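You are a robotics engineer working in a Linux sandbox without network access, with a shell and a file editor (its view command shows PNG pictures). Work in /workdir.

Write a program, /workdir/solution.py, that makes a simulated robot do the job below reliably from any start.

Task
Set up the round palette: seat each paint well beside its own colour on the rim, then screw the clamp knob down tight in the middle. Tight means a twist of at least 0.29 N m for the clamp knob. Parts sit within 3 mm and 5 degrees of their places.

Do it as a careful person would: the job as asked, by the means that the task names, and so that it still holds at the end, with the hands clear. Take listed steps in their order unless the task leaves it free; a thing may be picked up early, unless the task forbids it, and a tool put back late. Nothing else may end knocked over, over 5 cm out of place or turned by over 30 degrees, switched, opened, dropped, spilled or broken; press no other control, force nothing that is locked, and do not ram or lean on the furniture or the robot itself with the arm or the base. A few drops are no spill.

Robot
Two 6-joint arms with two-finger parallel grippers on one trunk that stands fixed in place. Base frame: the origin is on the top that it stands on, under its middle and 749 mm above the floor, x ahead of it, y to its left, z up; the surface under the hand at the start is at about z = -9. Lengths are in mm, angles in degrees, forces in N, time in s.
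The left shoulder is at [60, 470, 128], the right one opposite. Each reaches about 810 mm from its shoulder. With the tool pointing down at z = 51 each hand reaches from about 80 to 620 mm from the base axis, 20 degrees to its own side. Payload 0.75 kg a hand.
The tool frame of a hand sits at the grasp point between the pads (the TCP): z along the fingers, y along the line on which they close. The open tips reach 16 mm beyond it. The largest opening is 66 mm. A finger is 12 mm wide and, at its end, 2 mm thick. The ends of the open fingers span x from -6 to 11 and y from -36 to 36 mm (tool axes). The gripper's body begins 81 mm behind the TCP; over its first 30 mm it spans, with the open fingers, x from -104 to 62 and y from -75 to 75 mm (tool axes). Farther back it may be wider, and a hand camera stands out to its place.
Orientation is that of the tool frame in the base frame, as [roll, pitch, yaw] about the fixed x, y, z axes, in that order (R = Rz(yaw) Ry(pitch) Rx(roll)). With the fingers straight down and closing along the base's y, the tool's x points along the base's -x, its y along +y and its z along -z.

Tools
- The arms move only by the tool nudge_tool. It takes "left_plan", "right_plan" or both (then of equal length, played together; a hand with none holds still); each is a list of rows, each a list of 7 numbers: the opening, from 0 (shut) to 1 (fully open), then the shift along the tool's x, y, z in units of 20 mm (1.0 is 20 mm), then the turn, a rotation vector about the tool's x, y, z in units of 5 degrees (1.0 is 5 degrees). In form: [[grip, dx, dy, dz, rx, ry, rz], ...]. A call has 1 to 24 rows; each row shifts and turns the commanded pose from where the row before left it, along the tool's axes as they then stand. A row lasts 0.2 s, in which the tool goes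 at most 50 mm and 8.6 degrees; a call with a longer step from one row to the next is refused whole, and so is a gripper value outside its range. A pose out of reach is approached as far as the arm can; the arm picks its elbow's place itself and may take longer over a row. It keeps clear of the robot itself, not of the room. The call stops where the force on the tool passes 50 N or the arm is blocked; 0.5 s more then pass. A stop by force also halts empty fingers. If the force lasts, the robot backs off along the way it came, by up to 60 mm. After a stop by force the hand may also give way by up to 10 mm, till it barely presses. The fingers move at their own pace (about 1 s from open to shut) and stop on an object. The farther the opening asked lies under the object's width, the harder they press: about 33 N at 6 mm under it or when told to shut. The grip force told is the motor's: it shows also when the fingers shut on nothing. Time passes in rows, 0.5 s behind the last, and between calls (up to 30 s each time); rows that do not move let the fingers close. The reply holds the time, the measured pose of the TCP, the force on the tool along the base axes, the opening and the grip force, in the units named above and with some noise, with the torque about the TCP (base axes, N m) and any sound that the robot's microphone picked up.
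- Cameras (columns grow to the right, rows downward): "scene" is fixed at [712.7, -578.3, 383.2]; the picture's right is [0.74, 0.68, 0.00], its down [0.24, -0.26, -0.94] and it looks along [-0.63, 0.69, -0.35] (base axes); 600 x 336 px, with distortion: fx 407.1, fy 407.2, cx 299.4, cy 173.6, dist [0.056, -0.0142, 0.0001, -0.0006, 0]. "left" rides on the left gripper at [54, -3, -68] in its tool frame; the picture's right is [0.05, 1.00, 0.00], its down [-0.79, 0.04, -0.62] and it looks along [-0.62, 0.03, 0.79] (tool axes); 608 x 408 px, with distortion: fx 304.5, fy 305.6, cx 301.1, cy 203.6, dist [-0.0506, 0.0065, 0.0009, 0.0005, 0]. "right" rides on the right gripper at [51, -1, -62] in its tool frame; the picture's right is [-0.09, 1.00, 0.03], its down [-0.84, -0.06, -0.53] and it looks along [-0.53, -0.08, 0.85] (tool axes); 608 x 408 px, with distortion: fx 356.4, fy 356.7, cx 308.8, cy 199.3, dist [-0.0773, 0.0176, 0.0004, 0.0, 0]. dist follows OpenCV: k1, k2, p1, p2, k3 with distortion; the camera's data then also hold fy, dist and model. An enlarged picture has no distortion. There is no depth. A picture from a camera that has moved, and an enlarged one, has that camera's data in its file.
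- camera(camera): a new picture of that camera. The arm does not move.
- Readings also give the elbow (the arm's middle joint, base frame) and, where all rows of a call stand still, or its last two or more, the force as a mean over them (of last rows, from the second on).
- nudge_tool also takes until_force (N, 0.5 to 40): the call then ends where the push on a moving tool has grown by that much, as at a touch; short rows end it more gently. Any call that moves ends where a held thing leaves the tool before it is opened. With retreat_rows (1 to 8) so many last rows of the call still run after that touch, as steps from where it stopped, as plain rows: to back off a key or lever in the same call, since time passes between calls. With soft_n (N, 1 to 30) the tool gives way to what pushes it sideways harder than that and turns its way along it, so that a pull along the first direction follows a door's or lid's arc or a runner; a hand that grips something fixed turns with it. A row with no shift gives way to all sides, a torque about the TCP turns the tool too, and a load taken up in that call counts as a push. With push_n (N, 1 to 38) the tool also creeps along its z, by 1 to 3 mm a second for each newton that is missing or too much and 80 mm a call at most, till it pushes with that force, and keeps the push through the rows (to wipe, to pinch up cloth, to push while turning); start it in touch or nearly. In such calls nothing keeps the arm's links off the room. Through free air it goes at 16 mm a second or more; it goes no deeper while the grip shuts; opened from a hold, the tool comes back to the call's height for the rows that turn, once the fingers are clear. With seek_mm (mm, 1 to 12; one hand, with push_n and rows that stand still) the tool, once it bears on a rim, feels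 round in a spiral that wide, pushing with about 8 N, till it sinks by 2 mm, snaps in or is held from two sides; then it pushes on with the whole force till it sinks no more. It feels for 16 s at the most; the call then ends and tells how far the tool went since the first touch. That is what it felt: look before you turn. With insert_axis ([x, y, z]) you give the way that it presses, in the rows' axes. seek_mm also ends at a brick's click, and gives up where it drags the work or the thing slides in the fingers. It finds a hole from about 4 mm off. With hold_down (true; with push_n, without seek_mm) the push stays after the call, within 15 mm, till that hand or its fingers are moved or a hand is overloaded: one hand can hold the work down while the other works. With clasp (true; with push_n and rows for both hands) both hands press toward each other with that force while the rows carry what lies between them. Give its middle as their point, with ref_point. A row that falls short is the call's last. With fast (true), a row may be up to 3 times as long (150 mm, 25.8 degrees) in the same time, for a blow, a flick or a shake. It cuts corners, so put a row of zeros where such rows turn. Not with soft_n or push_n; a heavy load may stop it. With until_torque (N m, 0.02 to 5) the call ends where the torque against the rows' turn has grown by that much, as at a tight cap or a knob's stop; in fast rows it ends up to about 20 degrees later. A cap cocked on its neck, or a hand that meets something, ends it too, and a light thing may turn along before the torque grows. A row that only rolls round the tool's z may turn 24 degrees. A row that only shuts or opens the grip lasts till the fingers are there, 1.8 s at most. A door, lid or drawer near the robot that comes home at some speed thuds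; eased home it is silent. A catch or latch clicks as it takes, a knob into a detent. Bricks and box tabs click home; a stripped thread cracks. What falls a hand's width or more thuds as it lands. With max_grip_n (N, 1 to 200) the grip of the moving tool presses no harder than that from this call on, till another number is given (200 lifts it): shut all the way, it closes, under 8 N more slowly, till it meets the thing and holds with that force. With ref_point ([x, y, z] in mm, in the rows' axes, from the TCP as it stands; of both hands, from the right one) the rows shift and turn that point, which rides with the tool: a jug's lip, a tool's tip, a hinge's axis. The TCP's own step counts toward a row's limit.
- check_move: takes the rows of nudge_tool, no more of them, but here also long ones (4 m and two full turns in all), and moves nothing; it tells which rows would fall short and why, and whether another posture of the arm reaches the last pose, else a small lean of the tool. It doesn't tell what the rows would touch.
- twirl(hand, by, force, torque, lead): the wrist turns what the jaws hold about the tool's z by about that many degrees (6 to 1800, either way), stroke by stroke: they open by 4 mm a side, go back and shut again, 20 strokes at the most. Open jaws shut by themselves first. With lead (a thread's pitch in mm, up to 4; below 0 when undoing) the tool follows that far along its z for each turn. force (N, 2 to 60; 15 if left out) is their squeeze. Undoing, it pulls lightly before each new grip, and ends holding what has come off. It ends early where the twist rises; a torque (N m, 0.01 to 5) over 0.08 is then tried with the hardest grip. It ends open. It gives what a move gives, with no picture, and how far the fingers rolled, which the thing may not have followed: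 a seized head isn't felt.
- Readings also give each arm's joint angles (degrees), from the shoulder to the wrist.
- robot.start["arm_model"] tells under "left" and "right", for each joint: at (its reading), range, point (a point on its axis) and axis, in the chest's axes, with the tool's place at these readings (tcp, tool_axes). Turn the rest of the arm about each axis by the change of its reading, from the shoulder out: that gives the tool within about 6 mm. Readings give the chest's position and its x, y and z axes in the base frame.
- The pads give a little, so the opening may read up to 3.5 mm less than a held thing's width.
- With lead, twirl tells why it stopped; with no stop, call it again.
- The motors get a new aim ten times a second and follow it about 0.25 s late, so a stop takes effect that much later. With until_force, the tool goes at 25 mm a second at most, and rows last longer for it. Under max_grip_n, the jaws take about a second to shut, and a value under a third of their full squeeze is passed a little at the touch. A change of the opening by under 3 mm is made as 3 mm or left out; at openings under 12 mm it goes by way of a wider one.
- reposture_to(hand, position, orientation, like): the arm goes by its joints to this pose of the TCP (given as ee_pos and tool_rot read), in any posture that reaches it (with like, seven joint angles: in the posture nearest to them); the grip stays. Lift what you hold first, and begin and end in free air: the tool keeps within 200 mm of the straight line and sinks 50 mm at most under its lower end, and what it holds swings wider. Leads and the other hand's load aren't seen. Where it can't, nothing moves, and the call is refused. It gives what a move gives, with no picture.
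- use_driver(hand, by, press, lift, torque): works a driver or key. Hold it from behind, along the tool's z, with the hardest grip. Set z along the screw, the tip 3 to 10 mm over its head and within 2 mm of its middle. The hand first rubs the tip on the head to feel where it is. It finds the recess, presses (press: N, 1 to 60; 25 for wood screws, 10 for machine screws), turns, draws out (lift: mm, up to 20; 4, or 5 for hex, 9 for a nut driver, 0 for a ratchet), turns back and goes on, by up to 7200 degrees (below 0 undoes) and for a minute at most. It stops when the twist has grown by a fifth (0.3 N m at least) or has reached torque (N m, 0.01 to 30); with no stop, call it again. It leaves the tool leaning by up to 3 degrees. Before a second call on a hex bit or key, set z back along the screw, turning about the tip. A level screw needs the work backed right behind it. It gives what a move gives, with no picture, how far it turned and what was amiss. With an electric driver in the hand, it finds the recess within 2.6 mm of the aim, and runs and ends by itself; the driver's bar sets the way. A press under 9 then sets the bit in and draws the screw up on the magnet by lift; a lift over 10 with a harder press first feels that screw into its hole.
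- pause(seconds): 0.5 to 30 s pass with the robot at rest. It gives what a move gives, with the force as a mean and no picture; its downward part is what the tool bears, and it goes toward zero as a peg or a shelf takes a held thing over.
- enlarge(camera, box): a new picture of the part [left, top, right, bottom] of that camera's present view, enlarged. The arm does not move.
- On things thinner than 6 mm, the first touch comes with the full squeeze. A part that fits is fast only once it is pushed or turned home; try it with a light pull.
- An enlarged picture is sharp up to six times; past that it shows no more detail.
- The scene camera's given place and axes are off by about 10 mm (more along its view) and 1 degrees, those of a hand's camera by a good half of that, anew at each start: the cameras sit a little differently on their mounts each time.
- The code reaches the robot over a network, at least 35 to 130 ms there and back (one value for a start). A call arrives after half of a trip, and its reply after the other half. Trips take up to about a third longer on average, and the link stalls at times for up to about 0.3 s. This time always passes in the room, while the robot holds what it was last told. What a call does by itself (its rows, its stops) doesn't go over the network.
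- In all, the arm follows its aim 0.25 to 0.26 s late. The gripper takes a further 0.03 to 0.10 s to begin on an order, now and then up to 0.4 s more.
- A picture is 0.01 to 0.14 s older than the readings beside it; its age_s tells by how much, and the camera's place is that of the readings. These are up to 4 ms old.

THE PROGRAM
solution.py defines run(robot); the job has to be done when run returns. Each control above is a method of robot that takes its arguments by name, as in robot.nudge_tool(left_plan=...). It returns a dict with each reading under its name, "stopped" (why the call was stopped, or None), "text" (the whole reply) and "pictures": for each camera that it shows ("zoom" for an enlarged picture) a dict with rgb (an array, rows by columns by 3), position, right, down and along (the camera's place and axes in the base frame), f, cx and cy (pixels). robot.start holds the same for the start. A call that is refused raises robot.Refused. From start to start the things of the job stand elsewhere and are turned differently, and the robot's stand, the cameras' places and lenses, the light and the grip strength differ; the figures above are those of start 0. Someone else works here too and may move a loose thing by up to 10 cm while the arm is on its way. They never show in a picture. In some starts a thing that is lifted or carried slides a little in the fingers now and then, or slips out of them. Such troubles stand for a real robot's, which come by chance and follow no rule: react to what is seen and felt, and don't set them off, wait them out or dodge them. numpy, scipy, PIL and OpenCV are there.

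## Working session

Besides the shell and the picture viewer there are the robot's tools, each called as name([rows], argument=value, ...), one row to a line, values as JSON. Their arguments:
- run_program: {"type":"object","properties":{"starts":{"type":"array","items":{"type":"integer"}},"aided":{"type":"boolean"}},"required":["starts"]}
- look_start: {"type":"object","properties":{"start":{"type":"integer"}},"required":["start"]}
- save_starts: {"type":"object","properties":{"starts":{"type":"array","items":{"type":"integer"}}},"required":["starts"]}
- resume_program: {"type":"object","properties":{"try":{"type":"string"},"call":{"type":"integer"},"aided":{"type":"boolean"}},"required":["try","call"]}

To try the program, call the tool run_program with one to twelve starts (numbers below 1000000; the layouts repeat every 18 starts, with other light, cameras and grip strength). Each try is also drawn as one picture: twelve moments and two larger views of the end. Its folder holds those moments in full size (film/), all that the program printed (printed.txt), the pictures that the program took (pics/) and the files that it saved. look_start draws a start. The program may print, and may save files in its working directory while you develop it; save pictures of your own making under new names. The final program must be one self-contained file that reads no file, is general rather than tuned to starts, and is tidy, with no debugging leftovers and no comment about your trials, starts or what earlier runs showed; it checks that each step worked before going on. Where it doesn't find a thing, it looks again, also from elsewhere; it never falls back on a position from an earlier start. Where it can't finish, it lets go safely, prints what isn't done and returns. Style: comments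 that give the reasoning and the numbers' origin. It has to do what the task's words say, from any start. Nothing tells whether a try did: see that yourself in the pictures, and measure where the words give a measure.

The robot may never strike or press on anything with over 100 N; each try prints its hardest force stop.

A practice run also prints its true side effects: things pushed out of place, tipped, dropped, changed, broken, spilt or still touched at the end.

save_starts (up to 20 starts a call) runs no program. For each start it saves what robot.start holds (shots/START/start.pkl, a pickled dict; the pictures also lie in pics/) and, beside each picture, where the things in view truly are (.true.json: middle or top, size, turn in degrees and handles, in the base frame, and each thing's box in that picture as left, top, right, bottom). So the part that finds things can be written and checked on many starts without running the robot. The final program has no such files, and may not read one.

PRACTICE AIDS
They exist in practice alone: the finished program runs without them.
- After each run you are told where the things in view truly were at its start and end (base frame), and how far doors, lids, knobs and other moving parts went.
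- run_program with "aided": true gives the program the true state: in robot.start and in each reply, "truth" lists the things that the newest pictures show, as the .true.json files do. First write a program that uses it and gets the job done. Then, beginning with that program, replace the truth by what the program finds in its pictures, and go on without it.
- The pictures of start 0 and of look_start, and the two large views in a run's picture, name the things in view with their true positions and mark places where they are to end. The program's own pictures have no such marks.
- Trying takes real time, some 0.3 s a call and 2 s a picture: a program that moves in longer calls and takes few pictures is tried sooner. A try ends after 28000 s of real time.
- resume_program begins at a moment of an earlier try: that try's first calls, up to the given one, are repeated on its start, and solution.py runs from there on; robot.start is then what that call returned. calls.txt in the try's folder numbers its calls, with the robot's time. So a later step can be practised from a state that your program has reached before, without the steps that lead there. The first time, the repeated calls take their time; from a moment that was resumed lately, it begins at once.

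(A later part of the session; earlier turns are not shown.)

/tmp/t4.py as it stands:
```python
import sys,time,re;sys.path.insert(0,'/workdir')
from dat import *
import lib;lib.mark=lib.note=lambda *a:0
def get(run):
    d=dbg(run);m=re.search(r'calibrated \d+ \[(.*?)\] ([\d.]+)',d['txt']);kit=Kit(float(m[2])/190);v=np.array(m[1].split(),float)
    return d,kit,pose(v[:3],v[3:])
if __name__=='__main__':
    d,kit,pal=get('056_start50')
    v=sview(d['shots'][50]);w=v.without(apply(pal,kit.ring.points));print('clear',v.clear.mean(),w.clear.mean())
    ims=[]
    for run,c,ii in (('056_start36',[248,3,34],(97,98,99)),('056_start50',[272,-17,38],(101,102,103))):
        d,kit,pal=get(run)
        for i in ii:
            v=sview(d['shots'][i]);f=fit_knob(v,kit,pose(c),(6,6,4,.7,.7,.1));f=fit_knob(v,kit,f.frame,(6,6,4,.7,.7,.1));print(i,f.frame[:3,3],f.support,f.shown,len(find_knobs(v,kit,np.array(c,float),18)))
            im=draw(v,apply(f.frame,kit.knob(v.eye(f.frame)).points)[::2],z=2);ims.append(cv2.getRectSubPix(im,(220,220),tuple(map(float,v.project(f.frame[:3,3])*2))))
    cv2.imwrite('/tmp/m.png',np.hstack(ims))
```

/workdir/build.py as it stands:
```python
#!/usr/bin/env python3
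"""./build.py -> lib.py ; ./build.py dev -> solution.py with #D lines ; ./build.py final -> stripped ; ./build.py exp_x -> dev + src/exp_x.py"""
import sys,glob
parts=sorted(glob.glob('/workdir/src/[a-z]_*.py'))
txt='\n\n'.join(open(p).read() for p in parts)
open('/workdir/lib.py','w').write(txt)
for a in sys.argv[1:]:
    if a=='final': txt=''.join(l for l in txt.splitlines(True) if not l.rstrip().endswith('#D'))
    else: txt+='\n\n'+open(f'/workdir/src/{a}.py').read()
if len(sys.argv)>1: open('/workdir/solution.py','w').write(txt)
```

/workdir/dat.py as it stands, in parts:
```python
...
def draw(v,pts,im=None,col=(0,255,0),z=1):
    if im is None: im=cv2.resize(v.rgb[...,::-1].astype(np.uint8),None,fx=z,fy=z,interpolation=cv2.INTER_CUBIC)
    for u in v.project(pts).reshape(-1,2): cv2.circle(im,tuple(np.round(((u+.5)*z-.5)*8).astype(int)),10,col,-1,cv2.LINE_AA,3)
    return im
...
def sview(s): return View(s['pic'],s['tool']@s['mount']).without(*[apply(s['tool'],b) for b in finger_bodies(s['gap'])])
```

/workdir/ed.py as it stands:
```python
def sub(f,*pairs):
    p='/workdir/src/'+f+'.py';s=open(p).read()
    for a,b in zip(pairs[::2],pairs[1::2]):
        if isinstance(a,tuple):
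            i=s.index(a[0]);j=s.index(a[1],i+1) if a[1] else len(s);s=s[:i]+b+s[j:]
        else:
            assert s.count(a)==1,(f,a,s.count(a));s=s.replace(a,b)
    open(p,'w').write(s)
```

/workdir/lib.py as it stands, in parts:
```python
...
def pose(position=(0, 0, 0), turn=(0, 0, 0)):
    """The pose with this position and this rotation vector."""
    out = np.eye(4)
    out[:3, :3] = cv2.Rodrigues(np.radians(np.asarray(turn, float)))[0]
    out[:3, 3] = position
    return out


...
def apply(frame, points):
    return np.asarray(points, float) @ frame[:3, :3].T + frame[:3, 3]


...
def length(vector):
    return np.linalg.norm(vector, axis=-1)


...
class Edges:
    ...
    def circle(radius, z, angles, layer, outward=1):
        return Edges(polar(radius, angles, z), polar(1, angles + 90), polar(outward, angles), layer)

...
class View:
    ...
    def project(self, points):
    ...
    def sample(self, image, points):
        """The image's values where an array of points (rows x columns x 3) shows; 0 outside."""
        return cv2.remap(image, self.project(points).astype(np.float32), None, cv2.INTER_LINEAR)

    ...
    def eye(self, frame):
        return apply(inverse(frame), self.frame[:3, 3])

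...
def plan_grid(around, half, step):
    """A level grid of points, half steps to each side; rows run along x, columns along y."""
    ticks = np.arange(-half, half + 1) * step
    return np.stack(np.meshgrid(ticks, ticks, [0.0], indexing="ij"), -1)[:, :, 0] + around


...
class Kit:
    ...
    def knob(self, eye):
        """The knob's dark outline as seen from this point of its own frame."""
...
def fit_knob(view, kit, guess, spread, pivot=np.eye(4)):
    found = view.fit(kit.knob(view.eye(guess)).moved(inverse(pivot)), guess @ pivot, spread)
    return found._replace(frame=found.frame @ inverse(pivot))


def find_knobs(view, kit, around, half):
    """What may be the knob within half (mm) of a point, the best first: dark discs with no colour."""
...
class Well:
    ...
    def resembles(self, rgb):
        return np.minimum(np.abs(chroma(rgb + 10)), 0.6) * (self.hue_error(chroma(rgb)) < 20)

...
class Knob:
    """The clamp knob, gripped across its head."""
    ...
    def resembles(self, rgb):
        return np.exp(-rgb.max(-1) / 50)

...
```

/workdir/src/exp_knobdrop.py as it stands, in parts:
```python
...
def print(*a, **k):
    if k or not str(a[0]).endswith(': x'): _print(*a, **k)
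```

```bash
cd /workdir && for r in 057_start36 057_start50 057_start47; do echo == $r; awk '/== the clamp/{f=1} f' runs/$r/notes.txt | grep -v "SITS\|palette \[" | cut -c1-150 | head -40; done
```

```text
== 057_start36
[78] == the clamp knob right 0.25 [ 1.0  1.7 26.0] lean 0.00 pocket None spare 307.84 46.24
[79]   spot the clamp knob [ 2.3  3.2 -5.9  0.4 -0.0  0.0] 0.93 1.00 6
[80]   spot the clamp knob [ 0.2  0.2 -1.4 -0.0 -0.0  0.0] 0.92 1.00 5
[80]   at [-0.2 -1.2 -0.9 -0.3  0.2 -0.0] [0.2 0.2 2.9]
[81]   held [ 0.1 -0.1 -0.4  0.0 -0.0 -0.0] 1.00 0.73 27.70 [-0.5 -0.5 -4.2]
[81] KNOB OK
[81] DROP the clamp knob -85.97 [([262.0, 15.0, 47.0], 17)]
[81] TROUBLE x
[109] TROUBLE the clamp knob is nowhere to be seen, or upside down
[109]   away [242.0, -66.0] [242.0, -66.0]
== 057_start50
[77] == the clamp knob right 0.20 [ 1.7  1.0 26.8] lean 0.00 pocket None spare 357.47 53.32
[78]   spot the clamp knob [ -5.4 -11.1  -0.5  -0.0   0.2  -0.0] 1.00 1.00 7
[79]   spot the clamp knob [ 0.0  0.5 -1.0 -0.1  0.3 -0.0] 1.00 0.92 6
[79]   at [-0.3 -0.5  0.2  0.1 -0.1 -0.1] [1.3 0.0 2.7]
[80]   held [-0.5 -0.1 -0.1  0.0  0.0  0.0] 1.00 0.71 30.60 [ 0.1  0.0 -4.1]
[80] KNOB OK
[80] DROP the clamp knob -54.72 [([249.0, -27.0, 44.0], 0)]
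[80] TROUBLE x
[108] TROUBLE the clamp knob is nowhere to be seen, or upside down
[108]   away [58.0, -84.0] [58.0, -84.0]
== 057_start47
[76] == the clamp knob right 8.18 [ 1.0  1.7 26.5] lean 0.00 pocket None spare 325.63 40.12
[77]   spot the clamp knob [ -0.2 -10.3  -3.2   0.1   0.0  -0.0] 0.97 0.86 1
[78]   spot the clamp knob [ 0.1 -0.0 -1.0  0.4  0.4  0.0] 0.93 1.00 3
[78]   at [ 0.6  0.2 -0.5 -0.3  0.2  0.3] [0.7 0.9 2.7]
[79]   held [ 0.3  0.5 -0.1  0.0 -0.0 -0.0] 0.93 0.78 29.70 [-1.2 -1.0 -5.3]
[79] KNOB OK
[79] DROP the clamp knob -45.62 [([183.0, 4.0, 45.0], 0)]
[79] TROUBLE x
[80]   spot the clamp knob [  0.6   0.2 -18.5   1.2  -0.3   4.3] 0.99 1.00 2
[81] == the clamp knob left 0.40 [ 1.0 -1.7 26.5] lean 0.00 pocket None spare 102.21 136.64
[82]   spot the clamp knob [ 0.7  1.2  0.1  1.0  0.5 -0.0] 0.99 1.00 1
[83]   spot the clamp knob [-0.0 -0.0 -0.2  1.1  0.5 -0.0] 1.00 1.00 1
[83]   at [ 1.2 -0.5 -1.1 -0.3  0.0 -0.2] [-0.8  0.4  2.1]
[84]   held [ 0.3 -0.4 -0.5  0.0  0.0  0.0] 1.00 0.78 28.80 [ 0.4 -2.2 -4.5]
[84] KNOB OK
[84] DROP the clamp knob -27.39 [([251.0, -77.0, 13.0], 16)]
[84] TROUBLE x
[85]   spot the clamp knob [  1.5  65.2 -52.6   1.5 -19.7 164.5] 0.90 1.00 3
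[86] == the clamp knob left 0.30 [ 1.0 -1.7 26.5] lean 0.00 pocket None spare 64.10 136.66
[87]   spot the clamp knob [ 0.7 -1.7 -2.2 -1.0  1.3  0.0] 0.86 0.92 2
[88]   spot the clamp knob [ 0.4 -0.2 -0.8 -0.4  1.1 -0.0] 0.87 1.00 4
[88]   at [ 1.1  0.1  0.3 -0.0  0.1  0.2] [ 0.7 -0.9  2.8]
[89]   held [ 0.1  0.0 -1.4  0.0  0.0  0.0] 0.91 0.75 29.70 [ 0.5 -0.5 -3.9]
[89] KNOB OK
[89] DROP the clamp knob -75.99 [([209.0, 26.0, 50.0], 15)]
[89] TROUBLE x
[91]   spot the clamp knob [  0.9  -4.0 -18.1  15.6   3.3 -12.5] 0.89 1.00 2
[92] == the clamp knob left 0.36 [ 1.0 -1.7 26.5] lean 0.00 pocket None spare 59.42 136.47
[93]   spot the clamp knob [ 0.8  0.5  0.7  0.5  0.4 -0.0] 0.94 1.00 1
[94]   spot the clamp knob [ 0.3 -0.5 -0.8 -0.1  0.1 -0.5] 0.92 1.00 1
[94]   at [ 0.2  0.6  0.5  0.3 -0.2 -0.1] [ 4.4 -7.0  0.8]
[95]   held [ 0.1 -0.3 -1.2 -0.0  0.0 -0.0] 0.91 0.77 29.10 [ 1.6 -1.0 -3.5]
[95] KNOB OK
[95] DROP the clamp knob -53.56 [([212.0, 9.0, 45.0], 0)]
[95] TROUBLE x
[123] TROUBLE the clamp knob is nowhere to be seen, or upside down
[123]   away [274.0, -85.0] [274.0, -85.0]
```

```bash
cd /workdir && cat > /tmp/t5.py <<'E'
import sys;sys.path.insert(0,'/tmp')
from t4 import *
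ims=[]
CASES=(('057_start36',[250,3,29],(82,83,84,85)),('057_start50',[260,-32,33],(81,82,83,84)),('057_start47',[220,9,33],(96,97,98,99)))
if __name__=='__main__':
  for run,c,ii in CASES:
    d,kit,pal=get(run);print(run,pal[:3,3],kit.size)
    for i in ii:
        v=sview(d['shots'][i])
        around=np.r_[c[:2],pal[2,3]+13.5*kit.size]
        im=cv2.resize(v.rgb[...,::-1].astype(np.uint8),None,fx=2,fy=2,interpolation=cv2.INTER_CUBIC)
        f=max((fit_knob(v,kit,pose(around+[x,y,2]),(6,6,4,.7,.7,.1)) for x in (-4,0,4) for y in (-4,0,4)),key=merit)
        k=Knob(kit,pose(around));grid=plan_grid(np.r_[c[:2],pal[2,3]-kit.rim_height],40,4)
        lk=cv2.GaussianBlur(k.resembles(v.sample(v.rgb, grid)) * v.sample(v.clear, grid), (0, 0), 3);ds=[]
        for _ in range(8):
            a,b=np.unravel_index(lk.argmax(), lk.shape);val=lk[a,b];cv2.circle(lk,(int(b),int(a)),9,0,-1);ray=v.frame[:3,3]-grid[a,b]
            ds.append('%.0f(%.2f)'%(length((grid[a,b]+ray*34/ray[2]-f.frame[:3,3])[:2]),val))
        print(i,f.frame[:3,3],'%.2f %.2f'%(f.support,f.shown),len(find_knobs(v,kit,around,18)),*ds)
        draw(v,apply(f.frame,kit.knob(v.eye(f.frame)).points)[::2],im,z=2)
        ims.append(cv2.getRectSubPix(im,(240,240),tuple(map(float,v.project(around)*2))))
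  cv2.imwrite('/tmp/m.png',np.vstack([np.hstack(ims[k:k+4]) for k in (0,4,8)]))
E
python3 /tmp/t5.py
```

```text
057_start36 [265.8  29.3  15.9] 0.9782631578947368
82 [249.65   2.05  31.07] 0.96 1.00 1 11(0.38) 23(0.28) 36(0.22) 22(0.20) 34(0.16) 42(0.13) 53(0.11) 52(0.08)
83 [251.06   2.78  31.77] 0.90 1.00 1 9(0.42) 25(0.27) 39(0.19) 24(0.18) 36(0.17) 34(0.17) 60(0.11) 86(0.09)
84 [250.37   4.26  31.58] 0.83 1.00 0 7(0.53) 28(0.30) 38(0.30) 24(0.23) 33(0.22) 81(0.19) 94(0.16) 95(0.15)
85 [248.39   3.37  31.78] 0.87 1.00 1 12(0.45) 20(0.25) 43(0.20) 26(0.20) 92(0.17) 39(0.16) 111(0.15) 81(0.15)
057_start50 [259.9  23.3  16.4] 1.083736842105263
81 [258.84 -31.65  33.23] 0.88 1.00 1 10(0.40) 22(0.36) 33(0.32) 64(0.19) 25(0.17) 39(0.15) 55(0.15) 70(0.12)
82 [259.71 -31.22  33.26] 0.86 1.00 1 9(0.45) 22(0.37) 34(0.30) 39(0.19) 60(0.18) 28(0.16) 74(0.15) 71(0.15)
83 [259.65 -30.41  33.31] 0.76 1.00 1 11(0.54) 27(0.36) 41(0.28) 24(0.27) 65(0.20) 38(0.20) 36(0.18) 30(0.18)
84 [258.56 -30.95  33.07] 0.88 1.00 1 12(0.60) 21(0.35) 26(0.34) 43(0.34) 38(0.24) 68(0.24) 73(0.21) 62(0.20)
057_start47 [220.6  54.9  19. ] 1.044
96 [219.33  10.25  34.48] 0.74 1.00 0 13(0.42) 29(0.25) 41(0.20) 21(0.18) 96(0.15) 46(0.14) 108(0.12) 89(0.11)
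97 [218.32   8.66  35.33] 0.70 1.00 1 11(0.32) 23(0.20) 41(0.14) 21(0.13) 35(0.12) 97(0.08) 33(0.07) 62(0.07)
98 [220.01   8.07  33.81] 0.74 1.00 1 22(0.32) 14(0.25) 21(0.24) 46(0.18) 54(0.16) 38(0.11) 75(0.08) 31(0.07)
99 [221.15   9.99  34.73] 0.86 1.00 1 16(0.38) 48(0.20) 24(0.18) 22(0.15) 43(0.13) 70(0.11) 107(0.09) 39(0.09)
```

View /tmp/m.png

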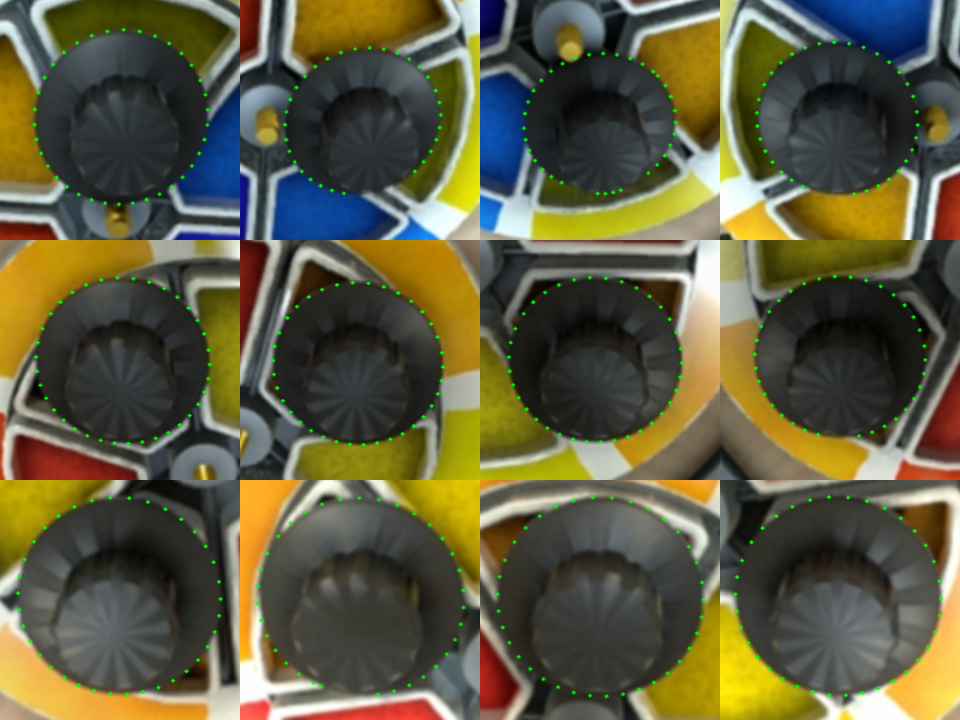

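```bash
cd /workdir && python3 - <<'E'
from ed import sub
sub('h_scene','''        """Take the first of these fits that is not simply another thing. Tells whether there is one."""
        for found in fits:
            if all(length(found.frame[:3, 3] - other.frame[:3, 3]) > 18 for other in self.things if other is not thing):
''','''        """Take the first of these fits that is not simply another thing of its kind. Tells whether there is one."""
        others = [other for other in self.things if other is not thing and type(other) is type(thing)]
        for found in fits:
            if all(length(found.frame[:3, 3] - other.frame[:3, 3]) > 18 for other in others):
''')
E
./build.py; ./build.py dev exp_knobdrop
```

```text
(no output)
```

run_program(starts=[36,50,47], aided=true)

```text
start 36: the program ran to its end; ended at 540 s after 396 calls; force stops 0; side effects: none; picture: runs/058_start36/film.png
truly, at the start (base frame, mm): round palette middle [266.0, 30.0, 15.0], turned -66.0 degrees; scarlet paint well middle [229.0, -157.0, 8.0], turned -90.0 degrees; gamboge paint well middle [318.0, -206.0, 8.0], turned 156.0 degrees; lemon yellow paint well middle [501.0, -93.0, 2.0], turned -92.0 degrees; phthalo blue paint well middle [206.0, 241.0, 8.0], turned 118.0 degrees; ultramarine paint well middle [260.0, 355.0, 8.0], turned 80.0 degrees; permanent rose paint well middle [353.0, 254.0, 8.0], turned 9.0 degrees; clamp knob middle [224.0, -239.0, 9.0], turned 128.0 degrees; knob tray middle [307.0, -181.0, -2.0], turned -78.0 degrees; well tray middle [266.0, 299.0, -2.0], turned -77.0 degrees
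truly, at the end (base frame, mm): round palette middle [266.0, 30.0, 15.0], turned -66.0 degrees; scarlet paint well middle [310.0, 26.0, 18.0], turned -95.0 degrees; gamboge paint well middle [284.0, -11.0, 18.0], turned -156.0 degrees; lemon yellow paint well middle [240.0, -6.0, 18.0], turned 144.0 degrees; phthalo blue paint well middle [223.0, 34.0, 18.0], turned 85.0 degrees; ultramarine paint well middle [248.0, 68.0, 18.0], turned 25.0 degrees; permanent rose paint well middle [291.0, 65.0, 18.0], turned -36.0 degrees; clamp knob middle [281.0, 2.0, 40.0], turned 81.0 degrees; well tray middle [266.0, 299.0, -2.0], turned -77.0 degrees; knob tray middle [307.0, -181.0, -2.0], turned -78.0 degrees

start 50: the program ran to its end; ended at 544 s after 380 calls; force stops 0; side effects: none; picture: runs/058_start50/film.png
truly, at the start (base frame, mm): round palette middle [251.0, 27.0, 17.0], turned -84.0 degrees; scarlet paint well middle [294.0, -247.0, 8.0], turned -99.0 degrees; gamboge paint well middle [277.0, 336.0, 8.0], turned 15.0 degrees; lemon yellow paint well middle [197.0, 232.0, 8.0], turned 1.0 degrees; phthalo blue paint well middle [489.0, 75.0, 3.0], turned -103.0 degrees; ultramarine paint well middle [402.0, -166.0, 8.0], turned -168.0 degrees; permanent rose paint well middle [263.0, -166.0, 8.0], turned -180.0 degrees; clamp knob middle [244.0, -355.0, 3.0], turned -173.0 degrees; knob tray middle [322.0, -201.0, -3.0], turned -91.0 degrees; well tray middle [264.0, 282.0, -3.0], turned -86.0 degrees
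truly, at the end (base frame, mm): round palette middle [251.0, 26.0, 17.0], turned -83.0 degrees; scarlet paint well middle [295.0, 7.0, 20.0], turned -114.0 degrees; gamboge paint well middle [257.0, -22.0, 20.0], turned -173.0 degrees; lemon yellow paint well middle [213.0, -2.0, 20.0], turned 127.0 degrees; phthalo blue paint well middle [208.0, 45.0, 20.0], turned 66.0 degrees; ultramarine paint well middle [245.0, 74.0, 20.0], turned 5.0 degrees; permanent rose paint well middle [289.0, 55.0, 20.0], turned -53.0 degrees; clamp knob middle [256.0, -8.0, 44.0], turned -119.0 degrees; well tray middle [264.0, 282.0, -3.0], turned -86.0 degrees; knob tray middle [322.0, -201.0, -3.0], turned -91.0 degrees

start 47: the program ran to its end; ended at 476 s after 364 calls; force stops 0; side effects: none; picture: runs/058_start47/film.png
truly, at the start (base frame, mm): round palette middle [213.0, 54.0, 19.0], turned -85.0 degrees; scarlet paint well middle [253.0, 308.0, 11.0], turned 167.0 degrees; gamboge paint well middle [320.0, 235.0, 11.0], turned -95.0 degrees; lemon yellow paint well middle [294.0, -181.0, 11.0], turned -64.0 degrees; phthalo blue paint well middle [173.0, -152.0, 11.0], turned 59.0 degrees; ultramarine paint well middle [218.0, 227.0, 11.0], turned -22.0 degrees; permanent rose paint well middle [244.0, -249.0, 11.0], turned 59.0 degrees; clamp knob middle [161.0, -244.0, 12.0], turned -62.0 degrees; knob tray middle [235.0, -201.0, 0.0], turned -88.0 degrees; well tray middle [261.0, 276.0, 0.0], turned -86.0 degrees
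truly, at the end (base frame, mm): round palette middle [213.0, 54.0, 19.0], turned -85.0 degrees; scarlet paint well middle [253.0, 35.0, 22.0], turned -115.0 degrees; gamboge paint well middle [217.0, 9.0, 22.0], turned -175.0 degrees; lemon yellow paint well middle [176.0, 29.0, 22.0], turned 125.0 degrees; phthalo blue paint well middle [171.0, 73.0, 22.0], turned 65.0 degrees; ultramarine paint well middle [208.0, 100.0, 22.0], turned 5.0 degrees; permanent rose paint well middle [250.0, 80.0, 22.0], turned -55.0 degrees; clamp knob middle [214.0, 10.0, 45.0], turned -126.0 degrees; well tray middle [261.0, 276.0, 0.0], turned -86.0 degrees; knob tray middle [235.0, -201.0, 0.0], turned -88.0 degrees; sample pan tin middle [143.0, -646.0, 3.0], turned 3.0 degrees
Setback: the right arm did not get there: stopped in row 5 (right hand): the held thing left the tool; the commanded pose is now the measured one
```

```bash
cd /workdir && for r in 058_start36 058_start50 058_start47; do echo == $r; awk '/== the clamp/{f=1} f' runs/$r/notes.txt | grep  "DROP\|TROUBLE [^x]\|OK\|==" | cut -c1-110 | head -40; done
```

```text
== 058_start36
[80] == the clamp knob right 0.25 [ 1.0  1.7 26.1] lean 0.00 pocket None spare 307.75 45.90
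[83] KNOB OK
[83] DROP the clamp knob -85.97 [([250.0, 6.0, 44.0], 14)]
[85] == the clamp knob right 0.23 [ 1.0  1.7 26.1] lean 0.00 pocket None spare 113.58 46.44
[88] KNOB OK
[88] DROP the clamp knob -49.09 [([243.0, -10.0, 40.0], 0)]
[91] == the clamp knob left 0.24 [ 1.0 -1.7 26.1] lean 0.00 pocket None spare 74.40 99.78
[94] KNOB OK
[94] DROP the clamp knob -73.01 [([254.0, 5.0, 44.0], 15)]
[97] == the clamp knob right 0.81 [-1.0  1.7 26.1] lean 0.00 pocket None spare 129.51 46.19
[100] KNOB OK
[100] DROP the clamp knob -85.51 [([281.0, 2.0, 40.0], 0)]
== 058_start50
[73] == the clamp knob right 0.21 [ 1.7  1.0 26.8] lean 0.00 pocket None spare 355.60 53.52
[76] KNOB OK
[76] DROP the clamp knob -54.72 [([249.0, -25.0, 44.0], 0)]
[78] == the clamp knob right 0.27 [ 1.0  1.7 26.8] lean 0.00 pocket None spare 103.70 53.23
[81] KNOB OK
[81] DROP the clamp knob -34.93 [([214.0, -31.0, 44.0], 0)]
[83] == the clamp knob left 0.30 [ 1.0 -1.7 26.8] lean 0.00 pocket None spare 57.34 94.94
[86] KNOB OK
[86] DROP the clamp knob -52.10 [([257.0, -22.0, 44.0], 0)]
[88] == the clamp knob right 0.86 [-1.0  1.7 26.8] lean 0.00 pocket None spare 96.19 53.16
[92] == the clamp knob right 1.36 [ 2.0  0.0 26.8] lean 0.00 pocket None spare 96.05 53.26
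[95] KNOB OK
[95] DROP the clamp knob -84.11 [([256.0, -8.0, 44.0], 0)]
== 058_start47
[74] == the clamp knob right 7.91 [ 1.0  1.7 26.5] lean 0.00 pocket None spare 324.29 40.44
[77] KNOB OK
[77] DROP the clamp knob -45.62 [([185.0, 5.0, 45.0], 0)]
[79] == the clamp knob left 0.40 [ 1.0 -1.7 26.5] lean 0.00 pocket None spare 102.85 137.22
[82] KNOB OK
[82] DROP the clamp knob -27.39 [([266.0, -65.0, 6.0], 0)]
[84] == the clamp knob right 8.56 [ 0.0  2.0 26.5] lean 0.00 pocket None spare 134.70 40.80
[87] KNOB OK
[87] TROUBLE the right arm did not get there: stopped in row 5 (right hand): the held thing left the tool; the
[89] == the clamp knob right 9.52 [ 1.7 -1.0 26.5] lean 0.00 pocket None spare 161.35 39.83
[92] KNOB OK
[92] DROP the clamp knob -53.56 [([214.0, 10.0, 45.0], 0)]
```

```bash
cd /workdir && cp -r src src_058 && ./build.py final && wc -l solution.py && awk 'length>120' solution.py; grep -n "note(\|mark(\|truth\|#D\|SEEN\|SHOTS\|open(" solution.py; python3 -m pyflakes solution.py 2>/dev/null; sed -n '/^# The arm/,/^# Pictures, and fitting/p' solution.py | head -5; grep -v '#D$' src/b_arm.py
```

```text
1889 solution.py
952:    def open(self):
1669:        self.hand.open()
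# The arms
# ------------------------------------------------------------------------------------------

JOINTS = [0, 1, 3, 4, 5, 6]     # the third of the seven readings is a dummy
FULL_GAP = 66.0
# ------------------------------------------------------------------------------------------
# The arms
# ------------------------------------------------------------------------------------------

JOINTS = [0, 1, 3, 4, 5, 6]     # the third of the seven readings is a dummy
FULL_GAP = 66.0
# Friction lets each joint trail its command by about this many degrees, either way
# (half the motion that the joint readings lose when a joint reverses).
DEAD_BAND = np.array([0.27, 0.6, 0.42, 0.12, 0.12, 0.32])
# N m that each joint gives per degree of lead (from the force readings while the tool presses).
STIFFNESS = np.array([0.9, 4.9, 4.2, 1.0, 1.0, 1.0])
# Boxes in the tool's frame: the gripper's body, and the fingers with what they carry.
GRIPPER = np.array([[-104, -75, -111], [62, 75, -81]])
FINGERS = np.array([[-35, -35, -81], [35, 35, 20]])
# The mast that stands at the origin and leans back, as a row of balls: x, y, z and radius.
MAST = np.array([[0, 0, 10, 48], [0, 0, 65, 32], [-5, 0, 105, 20], [-20, 0, 150, 28], [-40, 0, 220, 45]])
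# Walls may stand just past the table's far edge and just outside the arms' feet (|x|, |y|).
WORK_SPACE = np.array([655.0, 580.0])


class Chain:
    """Kinematics of one arm: a waist, two links in a plane, and a roll-pitch-roll wrist."""

    def __init__(self, model, chest):
        self.points = np.array(model["point"])[JOINTS] + chest
        self.axes = np.array(model["axis"])[JOINTS]
        self.limits = np.array(model["range"])[JOINTS]
        self.tool = pose(np.array(model["tcp"]) + chest, turn_of(np.array(model["tool_axes"]).T))
        # Restate the model at zero readings, where the arm points straight up.
        links = self.links(-np.array(model["at"])[JOINTS])
        self.points = np.array([apply(f, p) for f, p in zip(links, self.points)])
        self.axes = np.round([f[:3, :3] @ a for f, a in zip(links, self.axes)])
        self.tool = links[-1] @ self.tool
        self.signs = self.axes.sum(1)
        self.shoulder = self.points[1]
        self.upper = self.points[2] - self.points[1]
        self.fore = self.points[4] - self.points[2]
        self.wrist = apply(inverse(self.tool), self.points[4])

    def links(self, angles):
        frames, frame = [], np.eye(4)
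        for point, axis, angle in zip(self.points, self.axes, angles):
            joint = pose(turn=axis * angle)
            joint[:3, 3] = point - joint[:3, :3] @ point
            frame = frame @ joint
            frames.append(frame)
        return frames

    def forward(self, angles):
        return self.links(angles)[-1] @ self.tool

    def levers(self, angles, point):
        """Each joint's torque, in N m, that pushes down with 1 N at this point."""
        return np.array([np.cross(point - apply(link, pivot), link[:3, :3] @ axis)[2] / 1000
                         for link, pivot, axis in zip(self.links(angles), self.points, self.axes)])

    def spare(self, tool):
        """How many mm the arm could still stretch at this pose of the tool."""
        return length(self.upper) + length(self.fore) - length(apply(tool, self.wrist) - self.shoulder)

    def solve(self, tool):
        """The joint angles for this pose, elbow up; a pose too far off gives a straight arm."""
        to_wrist = apply(tool, self.wrist) - self.shoulder
        a, b, c = length(self.upper), length(self.fore), length(to_wrist)
        bend = np.arccos(np.clip((c * c - a * a - b * b) / (2 * a * b), -1, 1))
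        slope = (np.arctan2(length(to_wrist[:2]), to_wrist[2])
                 - np.arctan2(b * np.sin(bend), a + b * np.cos(bend)))
        upper_rest, fore_rest = (np.arctan2(v[0], v[2]) for v in (self.upper, self.fore))
        waist, shoulder, elbow = np.degrees(
            [np.arctan2(to_wrist[1], to_wrist[0]), slope - upper_rest, bend + upper_rest - fore_rest])
        rest = turn(y=-shoulder - elbow) @ turn(z=-waist) @ tool @ inverse(self.tool)
        wrist = Rotation.from_matrix(rest[:3, :3]).as_euler("ZYZ", degrees=True)
        return np.r_[waist, shoulder, elbow, wrist] * self.signs


def pointing_down(position, heading, lean=0.0):
    """A tool pose with its camera on the side away from the heading, leaning about its y."""
    return pose(position) @ turn(z=heading) @ turn(y=180 + lean)


def mast_clearance(tool):
    balls = apply(inverse(tool), MAST[:, :3])
    return min(np.min(length(balls - np.clip(balls, *box)) - MAST[:, 3]) for box in (GRIPPER, FINGERS))


def gripper_corners(tool):
    return apply(tool, list(itertools.product(*GRIPPER.T)))


def blend(start, end, part):
    """The pose this part of the straight way from start to end."""
    out = start @ pose(turn=part * turn_of(inverse(start) @ end))
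    out[:3, 3] += part * (end[:3, 3] - start[:3, 3])
    return out


class Arm:
    """One arm. Its poses and angles are the readings, corrected by the joints' zero errors."""

    def __init__(self, robot, side):
        self.robot, self.side = robot, side
        self.outward = 1 if side == "left" else -1
        self.chain = Chain(robot.start["arm_model"][side], np.array(robot.start["chest position"]))
        self.offsets = np.zeros(6)      # true angle less reading, found by the camera
        self.slack = np.zeros(6)        # how far each joint's command leads its reading
        self.opening = FULL_GAP
        self.other = None               # the other arm
        self.read(robot.start)

    @property
    def angles(self):
        return self.readings + self.offsets

    @property
    def tool(self):
        return self.chain.forward(self.angles)

    def read(self, reply):
        rotation = Rotation.from_euler("xyz", reply[self.side + "_tool_rot"], degrees=True)
        self.readings = self.chain.solve(pose(reply[self.side + "_ee_pos"], rotation.as_rotvec(degrees=True)))
        self.gap = reply[self.side + "_finger_gap"]
        self.force = np.array(reply[self.side + "_ft_force"])
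        self.twist = reply[self.side + "_wrist_torque"][2]
        self.reply = reply

    def bearing(self, point):
        offset = point - self.chain.shoulder
        return np.degrees(np.arctan2(offset[1], offset[0]))

    def station(self, radius, inward, z, twist=0.0, lean=0.0):
        """A pose this far from the shoulder, swung this many degrees from ahead to the middle."""
        bearing = -self.outward * inward
        return pointing_down(self.chain.shoulder * [1, 1, 0] + polar(radius, bearing, z),
                             bearing - self.outward * twist, lean)

    def reaches(self, tool, margin=1.0):
        """Whether the pose is in reach and inside the work space, with a margin for corrections."""
        angles = self.chain.solve(tool)
        elbow = apply(self.chain.links(angles)[1], self.chain.shoulder + self.chain.upper * [0, 0, 1])
        body = np.r_[gripper_corners(tool), [elbow]]
        room = np.minimum(angles - self.offsets - self.chain.limits[:, 0],
                          self.chain.limits[:, 1] - angles + self.offsets)
        return bool(self.chain.spare(tool) > 2 + 8 * margin and angles[4] > 15 and room.min() > 1 + 4 * margin
                    and np.all(np.abs(body[:, :2]) < WORK_SPACE - 8 * margin) and mast_clearance(tool) > 5 * margin)

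    def strain(self, tool):
        """How awkward a pose is. A nearly straight arm holds its height badly."""
        return (max(0, 40 - self.chain.spare(tool)) + max(0, 30 - mast_clearance(tool))
                + abs(self.chain.solve(tool)[5]) / 40)

    def plan(self, start, aims):
        """The rows that lead from one set of joint angles through the others."""
        poses = [self.chain.forward(angles - self.offsets) for angles in [start] + aims]
        steps = [inverse(a) @ b for a, b in zip(poses, poses[1:])]
        return {self.side + "_plan": [[self.opening / FULL_GAP, *(s[:3, 3] / 20).tolist(), *(turn_of(s) / 5).tolist()]
                                      for s in steps]}

    def play(self, **arguments):
        """Play rows and tell why they stopped. A stop ends the push of both arms."""
        reply = self.robot.nudge_tool(**arguments)
        for arm in (self, self.other):
            command = arm.angles + arm.slack
            arm.read(reply)
            arm.slack = np.zeros(6) if reply["stopped"] else command - arm.angles
        return reply["stopped"]

    def allows(self, poses):
        """Whether the robot finds this way in reach and clear of itself."""
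        some = poses[::-(1 + len(poses) // 24)][::-1]
        reply = self.robot.check_move(**self.plan(self.angles + self.slack, [self.chain.solve(p) for p in some]))
        return "every row is in reach" in reply["text"]

    def follow(self, poses, touch=False):
        """Go through the poses, leading each joint by its dead band. Tells why it stopped.

        Rows count from the measured pose, which makes up for the arm's sag. Where the move may end
        in a touch, what it falls short is a push instead, and the next move takes that back.
        """
        if np.any(np.abs(self.slack) > 2 * DEAD_BAND + 0.3):
            self.relax()
        for first in range(0, len(poses), 24):
            before, slack, last, aims = self.angles, self.slack.clip(-DEAD_BAND, DEAD_BAND), self.angles, []
            for target in poses[first:first + 24]:
                angles = self.chain.solve(target)
                moves = np.abs(angles - last) > 0.04        # less is noise of the readings
                slack = np.where(moves, np.sign(angles - last) * DEAD_BAND, slack)
                last = np.where(moves, angles, last)
                aims.append(last + slack)
            stopped = self.play(**self.plan(before + self.slack, aims))
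            if stopped:
                return stopped
            self.slack = aims[-1] - self.angles
            if not touch:       # a joint that has just moved sits at the end of its dead band
                moved = np.abs(self.angles - before) > 0.12
                self.slack = np.where(moved, slack, self.slack.clip(-DEAD_BAND, DEAD_BAND))
        return None

    def straight(self, start, end, step=30.0):
        count = int(np.ceil(max(length(end[:3, 3] - start[:3, 3]) / step,
                                length(turn_of(inverse(start) @ end)) / 5.5, 1)))
        return [blend(start, end, (k + 1) / count) for k in range(count)]

    def swing(self, start, end, step=30.0):
        """Poses on an arc round the waist; the wrist rolls the way that its range allows."""
        def describe(tool):
            offset = tool[:3, 3] - self.chain.shoulder
            bearing = np.degrees(np.arctan2(offset[1], offset[0]))
            axis = turn(z=-bearing)[:3, :3] @ tool[:3, 2]
            lean = np.cross([0, 0, -1], axis)
            lean *= np.degrees(np.arccos(min(1.0, -axis[2]))) / (length(lean) + 1e-9)
            roll = yaw_of(pose(turn=-lean) @ turn(z=-bearing) @ tool @ turn(y=180))
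            joint = -self.chain.signs[5] * self.chain.solve(tool)[5]
            return np.r_[length(offset[:2]), bearing, offset[2], lean, joint + wrap(roll - joint)]

        def build(v):
            return (pose(self.chain.shoulder + polar(*v[:3])) @ turn(z=v[1]) @ pose(turn=v[3:6])
                    @ turn(z=v[6]) @ turn(y=180))

        a, b = describe(start), describe(end)
        fine = [build(a + (b - a) * part) for part in np.linspace(0, 1, 9)]
        steps = [inverse(p) @ q for p, q in zip(fine, fine[1:])]
        count = int(np.ceil(8 * max(max(length(s[:3, 3]) / step, length(turn_of(s)) / 6.5) for s in steps)))
        return [build(a + (b - a) * (k + 1) / count) for k in range(count)]

    def grip(self, opening):
        self.opening = opening
        self.stand(1)

    def stand(self, rows, **options):
        """Rows that stand still. They keep the command, and so any push."""
        self.play(**{self.side + "_plan": [[self.opening / FULL_GAP, 0, 0, 0, 0, 0, 0]] * rows}, **options)

    def seek(self):
        """Feel round for a hole under a light push, then ease off. The command goes along with the tool."""
        self.stand(2, push_n=6, seek_mm=4)
        self.stand(6, push_n=1)
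        self.slack = np.zeros(6)

    def urge(self, lead):
        """Move the joints' commands on, whether they follow or not. The next free move takes that back."""
        start = self.angles + self.slack
        stopped = self.play(**self.plan(start, [start + lead]))
        if stopped:
            raise Trouble(f"the {self.side} arm was {stopped}")
        self.slack = self.slack + lead

    def press(self, force):
        """Press the fingertips down, 3 N more at a time, till the force reads this much.

        Merely aiming lower would also push sideways, since the arm is not equally stiff all round.
        """
        lead = 3 * self.chain.levers(self.angles, apply(self.tool, FINGERTIP)) / STIFFNESS
        for _ in range(int(force / 3) + 6):     # friction and the way to the first touch take up some steps
            self.urge(lead)
            if self.force[2] > force:
                return
        raise Trouble(f"the {self.side} hand feels nothing under it")

    def roll(self, angle, waist):
        """Urge the wrist round the tool's z (the two arms count that joint opposite ways), and the waist."""
        self.urge(np.array([waist, 0, 0, 0, 0, angle * self.chain.signs[5]]))

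    def relax(self):
        """Take back any push or twist without moving, in steps that fit into a row."""
        excess = self.slack - self.slack.clip(-DEAD_BAND, DEAD_BAND)
        steps = int(np.ceil(np.abs(excess).sum() / 5))
        for _ in range(steps):
            self.urge(-excess / steps)
```

```bash
cd /workdir && grep -v '#D$' src/f_hand.py
```

```text
# ------------------------------------------------------------------------------------------
# A hand with its camera
# ------------------------------------------------------------------------------------------

Shot = collections.namedtuple("Shot", "hand picture readings gap")


def camera_pose(picture):
    axes = np.array([picture["right"], picture["down"], picture["along"]]).T
    return pose(picture["position"], turn_of(axes))


class Hand(Arm):
    def __init__(self, robot, side):
        super().__init__(robot, side)
        self.given_mount = self.mount = inverse(self.tool) @ camera_pose(robot.start["pictures"][side])
        self.cruise = 150.0     # the least height at which the tool travels; lowered once the table is known

    def shoot(self):
        picture = self.robot.camera(camera=self.side)["pictures"][self.side]
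        # The arm creeps a little after a move; the camera's given place tells where it is by now.
        self.readings = self.chain.solve(camera_pose(picture) @ inverse(self.given_mount))
        return Shot(self, picture, self.readings, self.gap)

    def view(self, shot):
        tool = self.chain.forward(shot.readings + self.offsets)
        return View(shot.picture, tool @ self.mount).without(*(apply(tool, b) for b in finger_bodies(shot.gap)))

    def look(self):
        return self.view(self.shoot())

    def find_mount(self, shots):
        """Measure where the camera really sits, from the shot that shows the fingers best."""
        fits = [View(shot.picture, self.given_mount).fit(finger_edges(shot.gap), np.eye(4), (6, 6, 6, 0.3, 0.3, 0.3),
                                                        (20, 14, 8, 4, 2, 1)) for shot in shots]
        best = max(fits, key=lambda found: found.support)
        if best.support < 0.6:
            raise Trouble(f"the {self.side} camera does not show its fingers")
        self.mount = inverse(best.frame) @ self.given_mount

    def viewpoint(self, point, height, twist=0.0, back=0.0):
        """A pose over the point, or as near as the arm reaches; the camera looks ahead of the fingers."""
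        bearing = self.bearing(point)
        poses = (pointing_down(point + polar(-short, bearing, height) - polar(back, bearing + twist), bearing + twist)
                 for short in range(0, 250, 10))
        return next(filter(self.reaches, poses), None)

    def shots_from(self, poses):
        """A shot from each of the poses that the arm can get to."""
        for target in poses:
            way = target is not None and self.route(target)
            if way:
                self.opening = FULL_GAP
                self.go(way)
                yield self.shoot()

    def above(self, tool):
        """The pose at cruising height over this one, drawn in if the arm is too short for that."""
        tool = shift(z=max(0, self.cruise - tool[2, 3])) @ tool
        return pose(polar(1.3 * min(0, self.chain.spare(tool) - 5), self.bearing(tool[:3, 3]))) @ tool

    def route(self, target):
        """A way to the target that passes over everything on the table, or None."""
        start = self.tool
        first, last = self.above(start), self.above(target)
        for stops in ([first, last], [first, self.station(330, 45, max(first[2, 3], last[2, 3])), last]):
            poses = (self.straight(start, first) + sum(map(self.swing, stops, stops[1:]), [])
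                     + self.straight(last, target, 20))
            if min(map(mast_clearance, poses)) >= min(0, mast_clearance(start)) and self.allows(poses):
                return poses
        return None

    def go(self, poses, touch=False):
        stopped = self.follow(poses, touch) if poses else "there is no clear way"
        if stopped:
            raise Trouble(f"the {self.side} arm did not get there: {stopped}")

    def travel(self, target):
        self.go(self.route(target))

    def move(self, target, step=10.0, touch=False):
        self.go(self.straight(self.tool, target, step), touch)

    def lower(self, target):
        """Come down to a pose. No joint reverses on the last 4 mm, which is then good to about 1 mm."""
        self.move(shift(z=4) @ target, 5)
        self.move(target, 3, touch=True)

    def rise(self, height):
        self.move(shift(z=height) @ self.tool, 6)

    def open(self):
        """Open the fingers enough to free whatever is between them."""
        self.grip(max(self.opening, min(self.gap + 14, FULL_GAP)))

    def withdraw(self):
        """Back out along the fingers, as far as the arm can."""
        if self.tool[2, 3] < self.cruise:
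            poses = self.straight(self.tool, self.tool @ shift(z=-100), 15)
            self.follow(list(itertools.takewhile(lambda tool: self.reaches(tool, 0), poses)))

    def park(self):
        """Out of the other arm's way, on this arm's own side."""
        home = self.station(260, 10, 250)
        if length(self.tool[:3, 3] - home[:3, 3]) > 30:
            self.travel(home)


def calibrate(hands, sightings):
    """Find the joints' zero errors and the kit's size from fits of a 190 mm palette to several shots.

    With the right values, every shot shows the palette level and in one place. Gives its pose, its
    size, and the scatter that is left as a multiple of the fits' own.
    """
    def seen(shot, in_camera, v):
        scaled = pose(in_camera[:3, 3] * v[12], turn_of(in_camera))
        offsets = v[:12].reshape(2, 6)[hands.index(shot.hand)]
        return shot.hand.chain.forward(shot.readings + offsets) @ shot.hand.mount @ scaled

    def errors(v):
        out = [v[:12] / np.tile([1, 0.6, 0.6, 2.7, 1.3, 2.4], 2)]      # the wrist's zeros are the least sure
        for shot, in_camera in sightings:
            error = inverse(pose(v[13:16], (0, 0, v[16]))) @ seen(shot, in_camera, v)
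            error = error @ turn(z=-60 * round(yaw_of(error) / 60))     # the pockets are all alike
            out.append(parts_of(error) / [0.5, 0.5, length(in_camera[:3, 3]) / 200, 0.35, 0.35, 0.35])
        return np.concatenate(out)

    start = np.r_[np.zeros(12), 1.0]
    first = seen(*sightings[0], start)
    best = least_squares(errors, np.r_[start, first[:3, 3], yaw_of(first)], x_scale="jac")
    for hand, offsets in zip(hands, best.x[:12].reshape(2, 6)):
        hand.offsets = offsets
    return pose(best.x[13:16], (0, 0, best.x[16])), best.x[12], np.std(best.fun[12:])
```

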